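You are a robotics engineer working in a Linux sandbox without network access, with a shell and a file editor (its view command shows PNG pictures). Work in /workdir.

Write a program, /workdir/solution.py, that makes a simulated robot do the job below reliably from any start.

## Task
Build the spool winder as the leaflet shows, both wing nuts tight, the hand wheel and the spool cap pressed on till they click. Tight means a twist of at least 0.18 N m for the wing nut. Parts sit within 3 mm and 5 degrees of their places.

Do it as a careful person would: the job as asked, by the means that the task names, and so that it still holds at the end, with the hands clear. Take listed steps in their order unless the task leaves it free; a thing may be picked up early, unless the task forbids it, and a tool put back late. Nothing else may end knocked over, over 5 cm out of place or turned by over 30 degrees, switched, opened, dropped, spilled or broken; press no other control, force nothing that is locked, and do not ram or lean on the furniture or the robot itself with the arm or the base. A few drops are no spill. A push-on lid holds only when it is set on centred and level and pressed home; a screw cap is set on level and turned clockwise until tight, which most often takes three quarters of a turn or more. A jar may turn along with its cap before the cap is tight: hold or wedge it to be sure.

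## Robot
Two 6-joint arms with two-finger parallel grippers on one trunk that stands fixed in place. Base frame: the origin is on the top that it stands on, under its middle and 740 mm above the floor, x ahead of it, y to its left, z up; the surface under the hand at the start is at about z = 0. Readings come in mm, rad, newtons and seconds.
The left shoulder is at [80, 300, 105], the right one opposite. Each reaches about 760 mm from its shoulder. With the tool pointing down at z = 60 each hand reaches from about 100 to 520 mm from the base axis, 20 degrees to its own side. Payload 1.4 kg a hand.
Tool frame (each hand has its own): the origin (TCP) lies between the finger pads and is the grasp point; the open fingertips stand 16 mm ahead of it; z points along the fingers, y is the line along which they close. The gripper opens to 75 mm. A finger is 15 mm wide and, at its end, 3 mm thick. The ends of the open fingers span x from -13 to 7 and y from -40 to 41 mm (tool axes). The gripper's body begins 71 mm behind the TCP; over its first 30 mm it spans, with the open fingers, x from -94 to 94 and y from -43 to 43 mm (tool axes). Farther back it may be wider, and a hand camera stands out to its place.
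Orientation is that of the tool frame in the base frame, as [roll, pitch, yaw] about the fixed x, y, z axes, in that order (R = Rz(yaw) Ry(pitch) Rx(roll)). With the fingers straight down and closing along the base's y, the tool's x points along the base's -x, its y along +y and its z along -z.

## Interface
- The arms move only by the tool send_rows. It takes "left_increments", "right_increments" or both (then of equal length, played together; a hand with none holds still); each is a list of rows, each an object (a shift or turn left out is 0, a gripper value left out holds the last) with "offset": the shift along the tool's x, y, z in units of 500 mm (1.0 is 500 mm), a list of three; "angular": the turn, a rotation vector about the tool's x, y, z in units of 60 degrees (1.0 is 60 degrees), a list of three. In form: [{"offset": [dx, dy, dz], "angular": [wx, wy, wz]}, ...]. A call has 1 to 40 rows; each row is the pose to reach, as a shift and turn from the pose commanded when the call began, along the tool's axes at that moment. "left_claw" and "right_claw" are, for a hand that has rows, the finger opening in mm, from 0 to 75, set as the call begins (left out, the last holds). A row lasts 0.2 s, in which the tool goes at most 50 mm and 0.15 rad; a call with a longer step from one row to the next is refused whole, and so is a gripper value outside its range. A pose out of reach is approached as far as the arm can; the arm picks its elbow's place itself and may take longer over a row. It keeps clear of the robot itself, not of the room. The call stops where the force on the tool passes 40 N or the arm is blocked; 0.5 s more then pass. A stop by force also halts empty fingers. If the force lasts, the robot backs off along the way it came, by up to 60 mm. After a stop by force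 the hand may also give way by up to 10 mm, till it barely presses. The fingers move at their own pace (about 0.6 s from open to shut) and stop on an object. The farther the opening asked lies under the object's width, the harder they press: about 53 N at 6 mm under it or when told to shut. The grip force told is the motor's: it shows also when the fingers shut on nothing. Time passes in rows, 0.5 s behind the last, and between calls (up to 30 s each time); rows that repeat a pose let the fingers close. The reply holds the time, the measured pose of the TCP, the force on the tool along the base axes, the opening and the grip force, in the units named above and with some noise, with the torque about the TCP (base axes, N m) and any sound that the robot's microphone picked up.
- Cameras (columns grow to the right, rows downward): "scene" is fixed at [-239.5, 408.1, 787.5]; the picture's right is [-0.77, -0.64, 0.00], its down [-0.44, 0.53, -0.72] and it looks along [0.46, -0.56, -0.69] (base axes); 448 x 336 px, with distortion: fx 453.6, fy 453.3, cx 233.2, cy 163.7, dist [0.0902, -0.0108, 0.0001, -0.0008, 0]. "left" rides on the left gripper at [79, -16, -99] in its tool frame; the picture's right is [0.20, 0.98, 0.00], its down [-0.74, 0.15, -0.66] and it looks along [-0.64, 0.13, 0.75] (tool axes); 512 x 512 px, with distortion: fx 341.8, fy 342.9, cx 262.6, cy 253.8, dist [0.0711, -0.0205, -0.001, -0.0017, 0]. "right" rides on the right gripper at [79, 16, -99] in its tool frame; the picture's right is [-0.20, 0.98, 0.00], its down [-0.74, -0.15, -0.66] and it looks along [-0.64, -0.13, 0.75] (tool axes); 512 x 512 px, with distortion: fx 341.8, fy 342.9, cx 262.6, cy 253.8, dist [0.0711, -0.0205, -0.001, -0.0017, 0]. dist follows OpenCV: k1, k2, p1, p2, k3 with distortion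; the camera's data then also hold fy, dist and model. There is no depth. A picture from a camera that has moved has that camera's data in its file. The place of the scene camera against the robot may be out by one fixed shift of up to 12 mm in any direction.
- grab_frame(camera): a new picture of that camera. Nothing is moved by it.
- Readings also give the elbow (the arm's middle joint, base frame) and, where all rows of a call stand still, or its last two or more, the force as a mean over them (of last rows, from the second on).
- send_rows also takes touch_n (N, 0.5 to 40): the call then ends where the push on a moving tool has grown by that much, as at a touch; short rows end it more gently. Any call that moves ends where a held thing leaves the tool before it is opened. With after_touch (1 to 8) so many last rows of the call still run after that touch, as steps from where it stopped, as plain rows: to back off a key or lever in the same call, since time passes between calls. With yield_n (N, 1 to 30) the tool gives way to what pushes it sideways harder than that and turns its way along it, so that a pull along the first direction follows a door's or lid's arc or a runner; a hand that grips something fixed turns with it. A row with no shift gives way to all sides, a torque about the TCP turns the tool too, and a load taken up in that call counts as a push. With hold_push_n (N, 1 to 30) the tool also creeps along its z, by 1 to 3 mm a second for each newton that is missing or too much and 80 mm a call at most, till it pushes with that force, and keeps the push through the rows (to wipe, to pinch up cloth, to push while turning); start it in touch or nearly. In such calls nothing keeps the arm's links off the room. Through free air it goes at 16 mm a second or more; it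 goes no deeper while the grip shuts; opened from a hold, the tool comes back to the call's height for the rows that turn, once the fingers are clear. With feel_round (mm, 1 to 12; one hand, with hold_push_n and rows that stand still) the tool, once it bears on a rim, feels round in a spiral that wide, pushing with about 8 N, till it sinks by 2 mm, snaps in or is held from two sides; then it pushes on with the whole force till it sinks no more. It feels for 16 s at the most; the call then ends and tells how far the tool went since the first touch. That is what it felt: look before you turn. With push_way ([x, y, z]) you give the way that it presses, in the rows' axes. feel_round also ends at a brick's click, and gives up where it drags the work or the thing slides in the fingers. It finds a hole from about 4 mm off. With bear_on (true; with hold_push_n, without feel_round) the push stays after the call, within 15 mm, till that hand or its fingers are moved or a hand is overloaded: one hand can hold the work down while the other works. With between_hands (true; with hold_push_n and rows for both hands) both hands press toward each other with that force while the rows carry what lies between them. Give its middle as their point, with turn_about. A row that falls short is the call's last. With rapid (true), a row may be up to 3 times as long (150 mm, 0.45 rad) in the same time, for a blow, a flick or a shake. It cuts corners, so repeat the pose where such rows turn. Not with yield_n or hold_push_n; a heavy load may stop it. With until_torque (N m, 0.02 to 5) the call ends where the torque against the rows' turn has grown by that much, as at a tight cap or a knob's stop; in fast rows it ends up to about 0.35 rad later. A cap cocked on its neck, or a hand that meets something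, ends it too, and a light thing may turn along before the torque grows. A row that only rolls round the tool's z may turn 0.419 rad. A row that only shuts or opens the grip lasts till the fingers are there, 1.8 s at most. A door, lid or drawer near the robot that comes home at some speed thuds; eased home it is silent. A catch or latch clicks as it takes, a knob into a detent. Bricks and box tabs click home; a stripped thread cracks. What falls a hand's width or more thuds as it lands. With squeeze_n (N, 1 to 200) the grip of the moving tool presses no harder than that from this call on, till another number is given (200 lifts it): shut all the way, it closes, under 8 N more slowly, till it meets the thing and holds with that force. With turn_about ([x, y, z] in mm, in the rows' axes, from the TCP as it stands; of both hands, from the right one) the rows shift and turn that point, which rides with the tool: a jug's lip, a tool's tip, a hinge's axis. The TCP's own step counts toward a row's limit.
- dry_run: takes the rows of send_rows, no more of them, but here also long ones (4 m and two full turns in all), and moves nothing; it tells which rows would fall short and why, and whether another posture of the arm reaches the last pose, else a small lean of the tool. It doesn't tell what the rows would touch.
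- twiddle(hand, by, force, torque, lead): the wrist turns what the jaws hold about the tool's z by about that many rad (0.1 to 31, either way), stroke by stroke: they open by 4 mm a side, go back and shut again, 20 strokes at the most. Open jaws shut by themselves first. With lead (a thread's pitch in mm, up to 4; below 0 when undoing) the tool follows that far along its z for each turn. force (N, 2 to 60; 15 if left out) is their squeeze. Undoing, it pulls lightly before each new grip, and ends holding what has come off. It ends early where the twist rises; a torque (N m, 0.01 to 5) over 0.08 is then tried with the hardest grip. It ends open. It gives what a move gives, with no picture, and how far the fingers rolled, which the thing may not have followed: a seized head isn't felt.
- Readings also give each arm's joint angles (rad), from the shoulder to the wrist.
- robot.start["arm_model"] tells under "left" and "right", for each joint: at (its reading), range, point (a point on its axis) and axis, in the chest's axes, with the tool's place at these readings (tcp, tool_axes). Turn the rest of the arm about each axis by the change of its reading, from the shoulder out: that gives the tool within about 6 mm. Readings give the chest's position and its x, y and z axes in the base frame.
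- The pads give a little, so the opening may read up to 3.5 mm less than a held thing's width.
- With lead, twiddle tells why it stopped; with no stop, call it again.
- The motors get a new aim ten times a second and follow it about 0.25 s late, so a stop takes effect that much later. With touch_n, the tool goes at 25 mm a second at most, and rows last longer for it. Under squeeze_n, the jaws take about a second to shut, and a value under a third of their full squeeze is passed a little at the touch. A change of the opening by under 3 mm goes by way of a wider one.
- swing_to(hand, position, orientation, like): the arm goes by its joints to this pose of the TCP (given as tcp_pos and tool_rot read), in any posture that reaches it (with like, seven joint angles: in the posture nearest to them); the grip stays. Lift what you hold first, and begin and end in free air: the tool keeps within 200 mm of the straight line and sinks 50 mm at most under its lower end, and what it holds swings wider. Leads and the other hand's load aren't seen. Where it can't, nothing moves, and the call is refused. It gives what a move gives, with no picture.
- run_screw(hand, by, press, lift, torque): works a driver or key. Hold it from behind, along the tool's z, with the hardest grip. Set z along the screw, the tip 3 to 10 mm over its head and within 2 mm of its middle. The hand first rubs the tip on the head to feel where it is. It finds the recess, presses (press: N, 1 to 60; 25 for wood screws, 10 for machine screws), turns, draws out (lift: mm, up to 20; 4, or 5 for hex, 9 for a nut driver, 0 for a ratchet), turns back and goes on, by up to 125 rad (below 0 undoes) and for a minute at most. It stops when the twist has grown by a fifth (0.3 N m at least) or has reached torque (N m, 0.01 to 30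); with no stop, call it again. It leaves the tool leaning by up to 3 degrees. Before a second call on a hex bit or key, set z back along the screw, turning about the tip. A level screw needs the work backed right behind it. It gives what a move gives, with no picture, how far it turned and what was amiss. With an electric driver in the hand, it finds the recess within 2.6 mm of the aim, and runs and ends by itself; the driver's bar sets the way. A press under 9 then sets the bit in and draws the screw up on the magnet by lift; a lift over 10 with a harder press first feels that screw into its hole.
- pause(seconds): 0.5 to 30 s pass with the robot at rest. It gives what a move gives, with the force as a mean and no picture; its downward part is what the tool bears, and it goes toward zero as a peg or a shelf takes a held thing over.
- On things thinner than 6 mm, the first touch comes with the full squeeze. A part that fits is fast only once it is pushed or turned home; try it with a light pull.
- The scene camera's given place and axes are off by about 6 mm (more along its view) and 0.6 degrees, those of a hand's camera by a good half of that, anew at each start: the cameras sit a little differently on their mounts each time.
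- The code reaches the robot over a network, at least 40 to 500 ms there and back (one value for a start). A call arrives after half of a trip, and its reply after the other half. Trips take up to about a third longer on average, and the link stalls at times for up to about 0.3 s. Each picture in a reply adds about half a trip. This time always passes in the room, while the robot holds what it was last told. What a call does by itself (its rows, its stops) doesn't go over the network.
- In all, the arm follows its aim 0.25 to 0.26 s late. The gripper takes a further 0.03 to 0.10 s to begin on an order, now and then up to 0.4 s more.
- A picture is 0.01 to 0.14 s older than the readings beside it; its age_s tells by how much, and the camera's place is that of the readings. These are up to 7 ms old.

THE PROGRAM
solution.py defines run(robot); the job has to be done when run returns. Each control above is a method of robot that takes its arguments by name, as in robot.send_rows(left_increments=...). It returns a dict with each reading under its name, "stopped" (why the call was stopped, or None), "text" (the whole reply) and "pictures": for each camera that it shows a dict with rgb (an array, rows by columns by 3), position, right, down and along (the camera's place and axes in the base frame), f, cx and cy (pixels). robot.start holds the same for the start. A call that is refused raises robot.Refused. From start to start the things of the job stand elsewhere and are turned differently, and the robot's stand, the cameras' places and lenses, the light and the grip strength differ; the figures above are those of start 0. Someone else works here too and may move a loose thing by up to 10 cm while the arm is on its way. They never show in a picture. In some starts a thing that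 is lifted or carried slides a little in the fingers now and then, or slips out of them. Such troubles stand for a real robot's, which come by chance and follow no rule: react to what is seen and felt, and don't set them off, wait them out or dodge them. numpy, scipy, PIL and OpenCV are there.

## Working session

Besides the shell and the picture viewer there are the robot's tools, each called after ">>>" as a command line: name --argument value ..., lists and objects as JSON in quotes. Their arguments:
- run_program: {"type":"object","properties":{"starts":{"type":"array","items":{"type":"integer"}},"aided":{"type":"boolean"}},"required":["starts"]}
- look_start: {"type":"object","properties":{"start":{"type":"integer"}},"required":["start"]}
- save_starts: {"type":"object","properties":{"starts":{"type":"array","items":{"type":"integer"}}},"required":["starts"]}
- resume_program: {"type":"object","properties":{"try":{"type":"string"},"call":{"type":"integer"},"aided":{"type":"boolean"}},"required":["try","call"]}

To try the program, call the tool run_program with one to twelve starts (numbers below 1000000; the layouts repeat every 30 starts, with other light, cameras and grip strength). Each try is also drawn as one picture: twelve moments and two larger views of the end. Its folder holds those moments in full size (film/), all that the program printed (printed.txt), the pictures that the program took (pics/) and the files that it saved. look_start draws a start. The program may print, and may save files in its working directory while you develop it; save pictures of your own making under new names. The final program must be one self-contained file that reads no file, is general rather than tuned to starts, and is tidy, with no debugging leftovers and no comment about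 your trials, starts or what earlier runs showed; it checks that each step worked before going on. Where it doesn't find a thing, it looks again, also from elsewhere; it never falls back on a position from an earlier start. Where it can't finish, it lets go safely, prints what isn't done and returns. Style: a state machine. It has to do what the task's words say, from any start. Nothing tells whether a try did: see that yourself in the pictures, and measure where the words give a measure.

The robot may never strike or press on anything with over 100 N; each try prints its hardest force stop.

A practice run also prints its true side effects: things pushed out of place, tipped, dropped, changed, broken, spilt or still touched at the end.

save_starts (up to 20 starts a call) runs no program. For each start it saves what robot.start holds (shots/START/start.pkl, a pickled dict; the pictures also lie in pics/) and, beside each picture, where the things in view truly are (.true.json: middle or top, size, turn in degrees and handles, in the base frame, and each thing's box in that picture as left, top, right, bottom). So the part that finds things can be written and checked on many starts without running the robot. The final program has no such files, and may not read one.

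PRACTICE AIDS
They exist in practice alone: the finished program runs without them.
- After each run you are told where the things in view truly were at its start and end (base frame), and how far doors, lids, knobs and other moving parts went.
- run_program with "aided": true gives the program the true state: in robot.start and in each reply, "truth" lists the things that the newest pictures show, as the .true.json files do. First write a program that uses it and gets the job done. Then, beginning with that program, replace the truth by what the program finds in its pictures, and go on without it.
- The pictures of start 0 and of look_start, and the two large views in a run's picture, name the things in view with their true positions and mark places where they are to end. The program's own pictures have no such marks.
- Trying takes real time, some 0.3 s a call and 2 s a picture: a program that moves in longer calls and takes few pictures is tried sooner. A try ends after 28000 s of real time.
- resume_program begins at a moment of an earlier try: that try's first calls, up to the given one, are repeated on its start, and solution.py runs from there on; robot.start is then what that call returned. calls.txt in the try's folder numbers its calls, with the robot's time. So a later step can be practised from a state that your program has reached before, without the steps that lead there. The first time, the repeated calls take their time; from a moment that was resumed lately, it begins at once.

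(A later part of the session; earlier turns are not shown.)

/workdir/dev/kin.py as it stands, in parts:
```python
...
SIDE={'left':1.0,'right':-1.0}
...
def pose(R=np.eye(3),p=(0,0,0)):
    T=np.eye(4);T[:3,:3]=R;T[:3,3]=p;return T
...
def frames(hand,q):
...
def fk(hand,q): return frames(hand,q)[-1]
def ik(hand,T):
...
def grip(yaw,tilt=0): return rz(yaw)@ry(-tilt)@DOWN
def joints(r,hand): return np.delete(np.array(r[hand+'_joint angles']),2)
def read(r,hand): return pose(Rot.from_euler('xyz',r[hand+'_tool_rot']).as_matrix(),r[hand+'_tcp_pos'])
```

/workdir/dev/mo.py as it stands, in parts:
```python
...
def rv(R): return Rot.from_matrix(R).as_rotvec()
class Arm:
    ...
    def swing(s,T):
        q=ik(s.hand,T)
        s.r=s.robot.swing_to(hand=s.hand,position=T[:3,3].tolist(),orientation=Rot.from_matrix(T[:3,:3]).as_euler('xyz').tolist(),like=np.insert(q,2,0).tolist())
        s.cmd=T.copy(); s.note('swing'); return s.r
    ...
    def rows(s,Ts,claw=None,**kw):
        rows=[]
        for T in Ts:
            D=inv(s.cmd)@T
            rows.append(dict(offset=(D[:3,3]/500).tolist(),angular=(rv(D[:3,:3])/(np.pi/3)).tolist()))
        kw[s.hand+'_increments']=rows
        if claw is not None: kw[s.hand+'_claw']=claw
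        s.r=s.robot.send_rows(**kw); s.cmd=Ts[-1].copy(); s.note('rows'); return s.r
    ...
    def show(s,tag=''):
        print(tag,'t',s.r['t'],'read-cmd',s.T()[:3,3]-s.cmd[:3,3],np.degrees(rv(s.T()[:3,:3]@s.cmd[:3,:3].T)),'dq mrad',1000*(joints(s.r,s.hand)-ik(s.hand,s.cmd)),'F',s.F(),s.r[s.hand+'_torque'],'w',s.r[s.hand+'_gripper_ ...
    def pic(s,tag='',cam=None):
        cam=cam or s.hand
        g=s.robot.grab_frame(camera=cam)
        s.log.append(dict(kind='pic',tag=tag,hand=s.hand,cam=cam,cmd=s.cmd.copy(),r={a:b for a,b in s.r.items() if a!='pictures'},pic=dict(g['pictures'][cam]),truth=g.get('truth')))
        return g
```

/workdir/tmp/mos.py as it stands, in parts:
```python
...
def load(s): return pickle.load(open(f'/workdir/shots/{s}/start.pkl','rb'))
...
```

View /workdir/tmp/a.png

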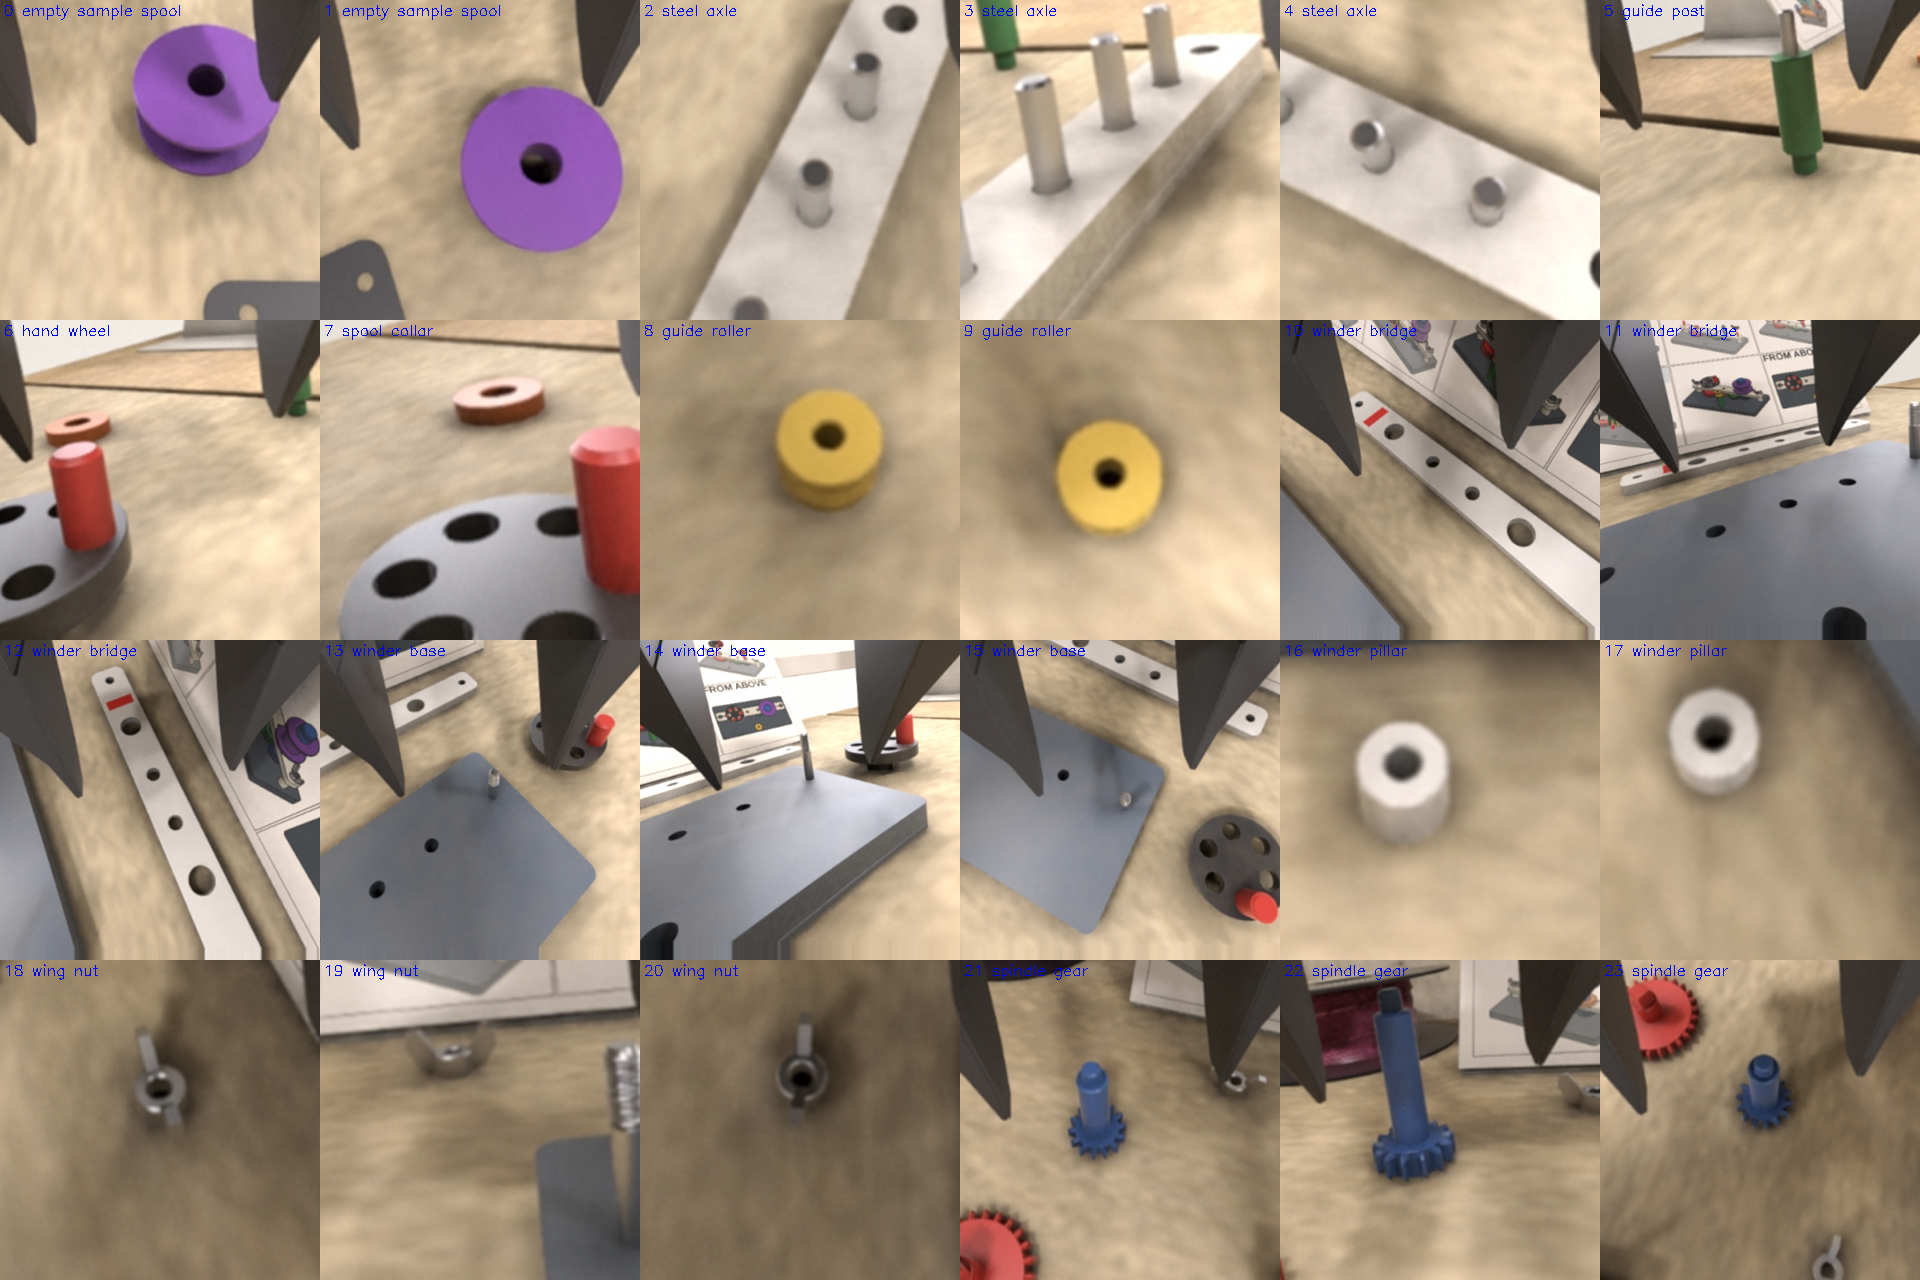

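View /workdir/tmp/b.png

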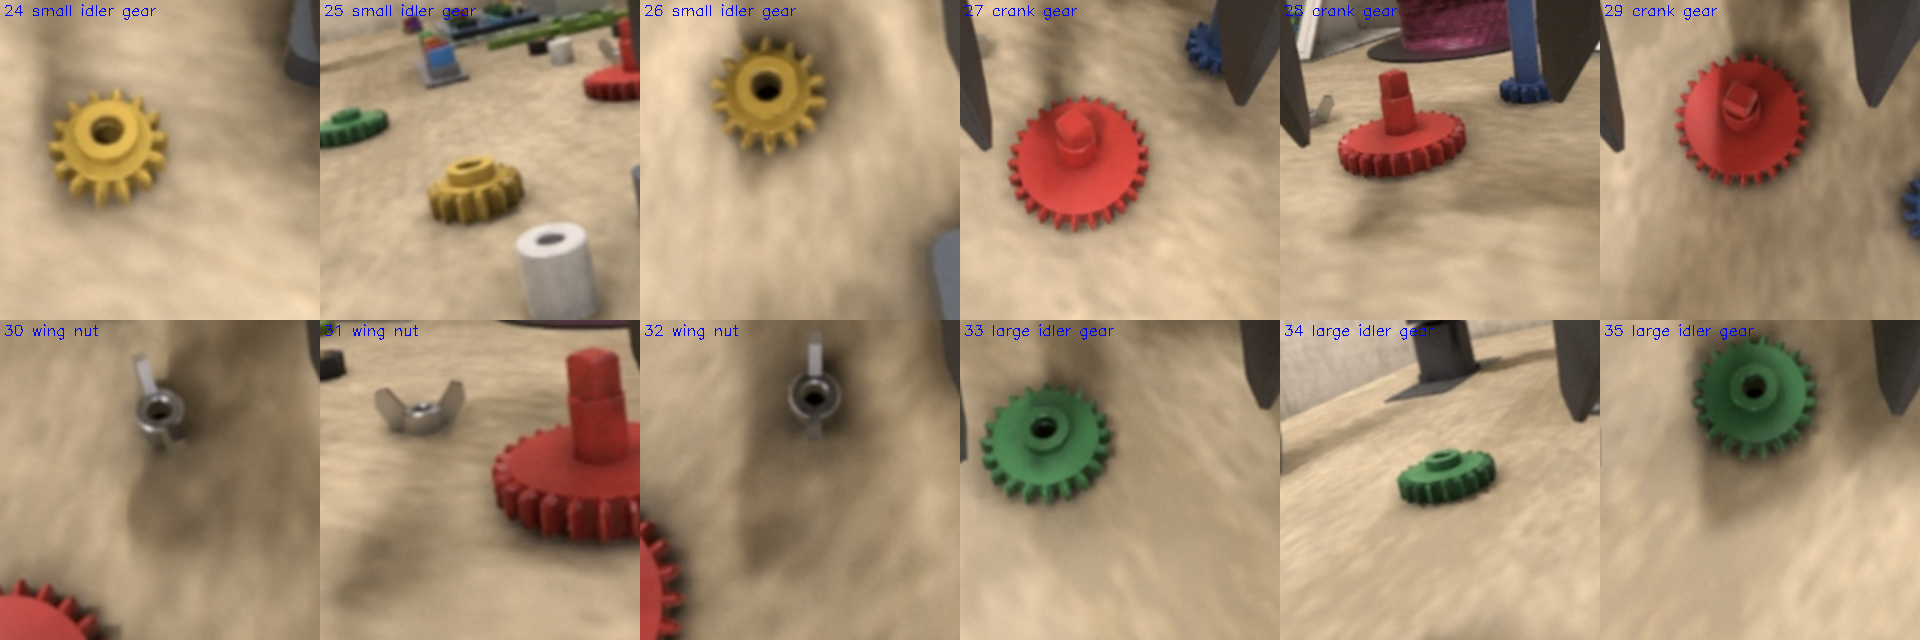

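```bash
cd /workdir && cat >> dev/kin.py <<'E'
def jac(hand,q):
    F=frames(hand,q);s=SIDE[hand];ax=[(0,0,-s),(0,1,0),(0,1,0),(0,1,0),(s,0,0),(0,0,s)]
    A=np.array([F[j][:3,:3]@ax[j] for j in range(6)])
    return np.vstack([np.cross(A,[F[6][:3,3]-F[j][:3,3] for j in range(6)]).T,A.T])
E
cat > solution.py <<'E'
import sys; sys.path.insert(0,'/workdir/dev')
from mo import *
def run(robot):
    log=[]; so=sys.stdout; sys.stdout=open('out.txt','w')
    try: go(robot,log)
    finally: pickle.dump(log,open('log.pkl','wb')); sys.stdout.close(); sys.stdout=so
def go(robot,log):
    a=Arm(robot,'right',log)
    T=pose(grip(.4),(380,-170,110));a.swing(T);q=ik('right',T)
    s=np.array([1,1,1,-1,1,1])*1e-3
    def to(xs,tag):
        a.rows([fk('right',q+s*x) for x in xs]);log[-1]['tag']=tag;log[-1]['x']=xs[-1]
    to([-20,-40],'init')
    for x in list(range(-37,21,3))+list(range(17,-41,-3)): to([x],'stair')
    to([-40]*8,'wait')
    rng=np.random.default_rng(0)
    for k in range(8): x=rng.uniform(-10,10);to([x-50,x-50,x-30,x-15,x-7,x-2,x],'ramp')
    for k in range(8): x=rng.uniform(-10,10);to([x-50,x-50,x-20,x],'fast')
    for k in range(8): x=rng.uniform(-10,10);to([x+(-1)**i*A for i,A in enumerate(np.linspace(30,0,11))],'dither')
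    for k in range(6): x=rng.uniform(-10,10);to([x-50,x-50,x-30]+list(x+np.linspace(-16,0,9)),'slow')
E
```

```text
(no output)
```

>>> run_program --starts '[1,26]'

```text
start 1: the program ran to its end; ended at 102 s after 73 calls; force stops 0; side effects: none; picture: runs/008_start1/film.png
truly, at the start (base frame, mm): winder base middle [302.0, -26.0, 23.0], turned -90.0 degrees; crank gear middle [310.0, 288.0, 18.0], turned 152.0 degrees; small idler gear middle [431.0, 132.0, 8.0], turned 40.0 degrees; large idler gear middle [284.0, 152.0, 8.0], turned -83.0 degrees; spindle gear middle [78.0, 148.0, 33.0], turned -100.0 degrees; winder pillar middle [198.0, 11.0, 8.0], turned 8.0 degrees; winder bridge middle [449.0, -28.0, 4.0], turned -81.0 degrees; spool collar middle [408.0, -226.0, 4.0], turned -8.0 degrees; empty sample spool middle [354.0, -314.0, 13.0], turned -73.0 degrees; guide post middle [341.0, -186.0, 32.0], turned 97.0 degrees; wing nut middle [410.0, 305.0, 8.0], turned 49.0 degrees; wing nut middle [152.0, 62.0, 8.0], turned 6.0 degrees; hand wheel middle [463.0, -294.0, 21.0], turned 85.0 degrees; spool cap middle [181.0, -286.0, 7.0], turned -156.0 degrees; fluted nut middle [400.0, 390.0, 6.0], turned -90.0 degrees; fluted nut middle [335.0, 400.0, 6.0], turned -90.0 degrees
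truly, at the end (base frame, mm): winder base middle [302.0, -26.0, 23.0], turned -90.0 degrees; crank gear middle [310.0, 288.0, 18.0], turned 152.0 degrees; small idler gear middle [431.0, 132.0, 8.0], turned 40.0 degrees; spindle gear middle [78.0, 148.0, 33.0], turned -100.0 degrees; winder bridge middle [449.0, -28.0, 4.0], turned -81.0 degrees; spool collar middle [408.0, -226.0, 4.0], turned -8.0 degrees; empty sample spool middle [354.0, -314.0, 13.0], turned -73.0 degrees; guide post middle [341.0, -186.0, 32.0], turned 97.0 degrees; wing nut middle [410.0, 305.0, 8.0], turned 49.0 degrees; wing nut middle [152.0, 62.0, 8.0], turned 6.0 degrees; hand wheel middle [463.0, -294.0, 21.0], turned 85.0 degrees; spool cap middle [181.0, -286.0, 7.0], turned -156.0 degrees; fluted nut middle [400.0, 390.0, 6.0], turned -90.0 degrees; axle holder middle [277.0, -240.0, 7.0], turned -88.0 degrees; fluted nut middle [335.0, 400.0, 6.0], turned -90.0 degrees; filament spool middle [600.0, 315.0, 32.0], turned -53.0 degrees

start 26: the program ran to its end; ended at 111 s after 73 calls; force stops 0; side effects: none; picture: runs/008_start26/film.png
truly, at the start (base frame, mm): winder base middle [211.0, -334.0, 23.0], turned -91.0 degrees; large idler gear middle [348.0, -433.0, 8.0], turned -10.0 degrees; spindle gear middle [333.0, -295.0, 33.0], turned 32.0 degrees; winder bridge middle [458.0, -351.0, 4.0], turned -97.0 degrees; spool collar middle [530.0, -642.0, 4.0], turned -48.0 degrees; empty sample spool middle [356.0, -601.0, 13.0], turned 11.0 degrees; guide post middle [395.0, -349.0, 32.0], turned 35.0 degrees; guide roller middle [191.0, -480.0, 7.0], turned 175.0 degrees; wing nut middle [399.0, -200.0, 8.0], turned 100.0 degrees; hand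 wheel middle [97.0, -467.0, 21.0], turned 36.0 degrees; spool cap middle [429.0, -528.0, 7.0], turned -46.0 degrees; control board middle [363.0, 350.0, 31.0], turned -90.0 degrees; fan bracket middle [395.0, 185.0, 7.0], turned -2.0 degrees; spool winder leaflet middle [606.0, -320.0, 133.0], turned -90.0 degrees; control board leaflet middle [606.0, 350.0, 133.0], turned -90.0 degrees; parts holder middle [255.0, 135.0, 7.0], turned -90.0 degrees
truly, at the end (base frame, mm): winder base middle [211.0, -334.0, 23.0], turned -91.0 degrees; crank gear middle [277.0, -132.0, 18.0], turned 19.0 degrees; small idler gear middle [411.0, -61.0, 8.0], turned 174.0 degrees; large idler gear middle [348.0, -433.0, 8.0], turned -10.0 degrees; spindle gear middle [333.0, -295.0, 33.0], turned 32.0 degrees; winder pillar middle [309.0, -66.0, 8.0], turned 164.0 degrees; winder bridge middle [458.0, -351.0, 4.0], turned -97.0 degrees; spool collar middle [530.0, -642.0, 4.0], turned -48.0 degrees; empty sample spool middle [356.0, -601.0, 13.0], turned 11.0 degrees; guide post middle [395.0, -349.0, 32.0], turned 35.0 degrees; guide roller middle [191.0, -480.0, 7.0], turned 175.0 degrees; wing nut middle [399.0, -200.0, 8.0], turned 100.0 degrees; hand wheel middle [97.0, -467.0, 21.0], turned 36.0 degrees; spool cap middle [429.0, -528.0, 7.0], turned -46.0 degrees; control board middle [363.0, 350.0, 31.0], turned -90.0 degrees; fan bracket middle [395.0, 185.0, 7.0], turned -2.0 degrees
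```

```bash
cd /workdir && cat > tmp/d1.py <<'E'
import sys; sys.path.insert(0,'dev')
from vis0 import *
np.set_printoptions(precision=1)
s=np.array([1,1,1,-1,1,1])*1e-3
def est(r):
    q=joints(r,'right');T=read(r,'right');F=fk('right',q);J=jac('right',q)
    W=1/np.r_[[.06]*3,[.0006]*3]
    return q+np.linalg.lstsq(np.vstack([J*W[:,None],np.eye(6)/.0005]),np.r_[np.r_[T[:3,3]-F[:3,3],rv(T[:3,:3]@F[:3,:3].T)]*W,np.zeros(6)],rcond=None)[0]
for d in ('008_start1','008_start26'):
    L=pickle.load(open(f'runs/{d}/log.pkl','rb'));q0=ik('right',L[0]['cmd']);L=L[1:]
    dq=np.array([ik('right',l['cmd'])-est(l['r']) for l in L])
    tau=np.array([jac('right',est(l['r'])).T@np.r_[np.array(l['r']['right_force'])/1000,l['r']['right_torque']] for l in L])
    print('kp',np.array([np.polyfit(dq[:,j],tau[:,j],1) for j in range(6)]).T)
    print('joint-vs-pose',1000*np.mean([joints(l['r'],'right')-ik('right',read(l['r'],'right')) for l in L],0),1000*np.std([joints(l['r'],'right')-ik('right',read(l['r'],'right')) for l in L],0))
    if d.endswith('t1'):
      for l in L[:42]: print(l['x'],(est(l['r'])-q0)/s,l['r']['right_tcp_pos'])
    for tag in ('ramp','fast','dither','slow'):
        e=np.array([(est(l['r'])-q0)/s-l['x'] for l in L if l['tag']==tag]);p=np.array([read(l['r'],'right')[:3,3]-l['cmd'][:3,3] for l in L if l['tag']==tag])
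        print(tag,e.mean(0),e.std(0),p.mean(0),p.std(0).round(2).tolist())
E
python3 tmp/d1.py
```

```text
kp [[-10.4 -13.7 -13.4 -10.9   3.   -2.9]
 [ -0.    0.    0.1   0.    0.   -0. ]]
joint-vs-pose [-0.1  0.2 -0.   0.1 -0.   0.1] [0.7 1.  1.3 1.  0.8 0.8]
-40 [-34.3 -27.7 -30.  -32.9 -34.9 -36.2] [381.4, -177.6, 126.7]
-37 [-33.7 -27.7 -31.5 -34.4 -33.5 -34.8] [381.4, -177.6, 127.1]
-34 [-33.1 -28.1 -30.8 -33.  -33.7 -34.6] [381.4, -177.3, 127.0]
-31 [-31.5 -27.6 -31.2 -32.4 -31.3 -34.8] [381.6, -177.1, 126.9]
-28 [-31.  -28.  -30.1 -27.7 -31.7 -34.1] [382.3, -176.5, 126.6]
-25 [-27.6 -28.1 -29.7 -28.2 -29.3 -25.8] [381.7, -175.6, 126.6]
-22 [-27.9 -28.3 -27.9 -26.3 -29.2 -26. ] [381.8, -175.7, 126.2]
-19 [-23.8 -26.  -22.9 -22.5 -22.4 -22.8] [381.5, -175.3, 124.2]
-16 [-20.9 -26.3 -19.2 -18.8 -22.2 -20.5] [381.2, -174.3, 123.4]
-13 [-16.6 -25.7 -12.5 -13.7 -14.3 -18.3] [380.9, -174.1, 121.6]
-10 [-14.  -25.8 -10.3  -9.8 -15.1 -15.5] [380.9, -172.9, 121.0]
-7 [-10.8 -19.1  -9.6 -10.4 -14.2 -15.5] [380.3, -172.1, 118.7]
-4 [ -8.7 -17.8  -4.7  -6.3 -13.7 -11.9] [379.9, -171.4, 117.0]
-1 [ -5.1 -14.4  -5.2  -4.7  -7.4 -10.1] [380.3, -170.9, 116.0]
2 [-3.9 -6.4 -4.4 -2.7 -6.6 -1.5] [380.4, -170.2, 113.1]
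5 [ 0.  -2.7 -4.9 -2.3 -2.   0.9] [380.4, -169.4, 112.0]
8 [ 1.6 -3.2  0.3  4.2 -1.7  2.3] [380.5, -168.8, 110.8]
11 [7.4 2.2 2.1 5.5 3.1 3.7] [379.9, -167.6, 108.6]
14 [10.6  4.3  3.5  7.6  9.   7.3] [380.0, -167.3, 107.5]
17 [12.9  4.6 10.1 13.  10.4  9. ] [379.6, -166.8, 105.8]
20 [15.1 13.1  9.7 13.1 10.6  9.1] [379.4, -166.1, 103.1]
17 [15.  14.3  8.8 12.3 10.5 14.4] [379.3, -165.9, 103.0]
14 [14.1 14.3  8.5 11.4 10.3 14.1] [379.3, -166.2, 103.1]
11 [11.3 13.7  8.9 10.4 10.  13.1] [379.3, -167.2, 103.3]
8 [11.1 14.4  7.2  5.3 10.1 13. ] [378.6, -167.6, 103.6]
5 [ 9.3 12.8  8.7  5.5  6.8 12.2] [378.4, -167.8, 103.8]
2 [ 6.  12.3  6.6  5.4  6.8  9.5] [379.3, -168.8, 104.4]
-1 [ 4.  12.1  6.6  4.6  6.9  7.5] [379.4, -169.6, 104.5]
-4 [ 2.7 12.9 -3.4 -2.7  6.6  5.9] [380.1, -169.8, 106.6]
-7 [-3.5 11.1 -4.8 -6.1 -3.7 -3.3] [380.0, -170.8, 107.6]
-10 [-7.4  9.2 -6.2 -8.3 -6.6 -3.7] [380.1, -171.7, 108.6]
-13 [ -9.5   7.7  -8.  -12.5  -6.9  -6.2] [379.8, -172.6, 109.7]
-16 [-15.8  -0.6 -12.3 -13.8 -13.6 -10.5] [380.9, -173.6, 113.4]
-19 [-17.9  -2.9 -11.7 -15.3 -15.7 -18.1] [380.7, -174.4, 114.0]
-22 [-18.2  -2.2 -14.9 -19.  -15.6 -18.2] [380.6, -174.6, 114.6]
-25 [-19.4 -17.9 -15.7 -18.8 -15.9 -17.7] [380.7, -174.9, 119.9]
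-28 [-22.6 -18.5 -15.7 -20.1 -15.8 -20.8] [380.9, -176.2, 120.1]
-31 [-28.3 -18.9 -24.8 -29.2 -23.8 -24.7] [381.1, -177.0, 122.6]
-34 [-28.6 -18.  -25.9 -31.  -22.5 -24.9] [381.0, -177.4, 122.6]
-37 [-33.5 -22.8 -26.1 -30.9 -29.9 -27.8] [381.2, -177.9, 124.2]
-40 [-36.3 -24.2 -29.8 -35.8 -30.2 -31.2] [381.2, -179.0, 125.6]
-40 [-36.6 -24.3 -30.3 -35.8 -30.  -31.4] [381.4, -179.1, 125.8]
ramp [ -4.6 -12.3  -5.2  -4.3  -7.7  -8. ] [1.2 1.3 2.6 2.5 2.1 1.5] [ 0.3 -0.6  5.3] [0.31, 0.4, 0.5]
fast [ -4.9 -13.6  -3.7  -5.2  -5.5  -5.4] [1.  2.6 4.8 3.6 1.7 2.2] [-0.1 -1.2  5.4] [0.39, 0.47, 0.65]
dither [ 0.   1.3  0.9 -2.3 -0.4 -1. ] [1.4 2.7 2.7 1.9 1.2 1.9] [-0.7 -0.2 -0.5] [0.5, 0.6, 0.78]
slow [ -4.3 -10.9  -5.   -4.7  -8.1  -7.5] [2.  1.8 1.5 1.2 2.2 4. ] [ 0.2 -0.5  4.8] [0.39, 0.5, 0.56]
kp [[-11.  -11.1 -11.8 -20.    1.9  -3.1]
 [ -0.    0.    0.    0.   -0.   -0. ]]
joint-vs-pose [-0.1  0.   0.   0.   0.   0.1] [0.7 1.  1.2 1.1 0.8 0.9]
ramp [ -4.8 -12.8  -0.9  -0.8 -10.5  -8.3] [1.2 3.5 4.  3.  1.6 2.3] [ 0.  -0.3  4.4] [0.43, 0.34, 1.01]
fast [ -3.1 -17.3  -2.5  -2.   -8.3  -8.3] [0.6 3.5 3.6 2.5 1.8 1.6] [-0.  -0.1  6.2] [0.34, 0.32, 0.39]
dither [ 0.3  2.3  0.7 -0.2 -0.2  0.1] [0.9 1.9 1.8 1.5 1.3 0.9] [-0.2  0.1 -0.9] [0.48, 0.45, 0.46]
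slow [ -4.5 -13.9  -3.1  -2.6  -9.9  -8.3] [1.1 2.6 3.9 2.4 1.9 1.8] [ 0.1 -0.2  5.3] [0.48, 0.16, 0.9]
```

```bash
cd /workdir
cat > solution.py <<'E'
import sys; sys.path.insert(0,'/workdir/dev')
from mo import *
def run(robot):
    log=[]; so=sys.stdout; sys.stdout=open('out.txt','w')
    try: go(robot,log)
    finally: pickle.dump(log,open('log.pkl','wb')); sys.stdout.close(); sys.stdout=so
V=[(390,-45,175,15,0),(390,-15,175,15,0),(390,15,175,15,0),(390,45,175,15,0),
   (290,60,155,0,20),(280,35,160,-12,85),(290,20,155,0,10),(280,0,160,-12,-85),(290,-20,155,0,-10),(290,-60,155,0,0),
   (165,-70,155,0,0),(165,-25,155,0,0),(165,25,155,0,0),(165,70,155,0,0),(230,30,240,22,0)]
def go(robot,log):
    for hand in ('left','right'):
        a=Arm(robot,hand,log);s=SIDE[hand]
        for r,az,z,tilt,yaw in V:
            az,tilt,yaw=np.radians([-s*az,tilt,-s*yaw])
            try: a.swing(pose(grip(az+yaw,tilt),(60+r*np.cos(az),300*s+r*np.sin(az),z)));a.show();a.pic('survey')
            except robot.Refused as e: print(e)
        a.swing(pose(grip(0),(225,300*s,155)))
        for w in (75,40,10,0):
            a.rows([a.cmd]*2,claw=w);a.show();a.pic('finger')
    a.pic('scene','scene')
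    r=robot.dry_run(right_increments=[dict(offset=[0,0,.1]),dict(offset=[.3,0,.1])]);print(r['text'],r.keys())
E
```

```text
(no output)
```

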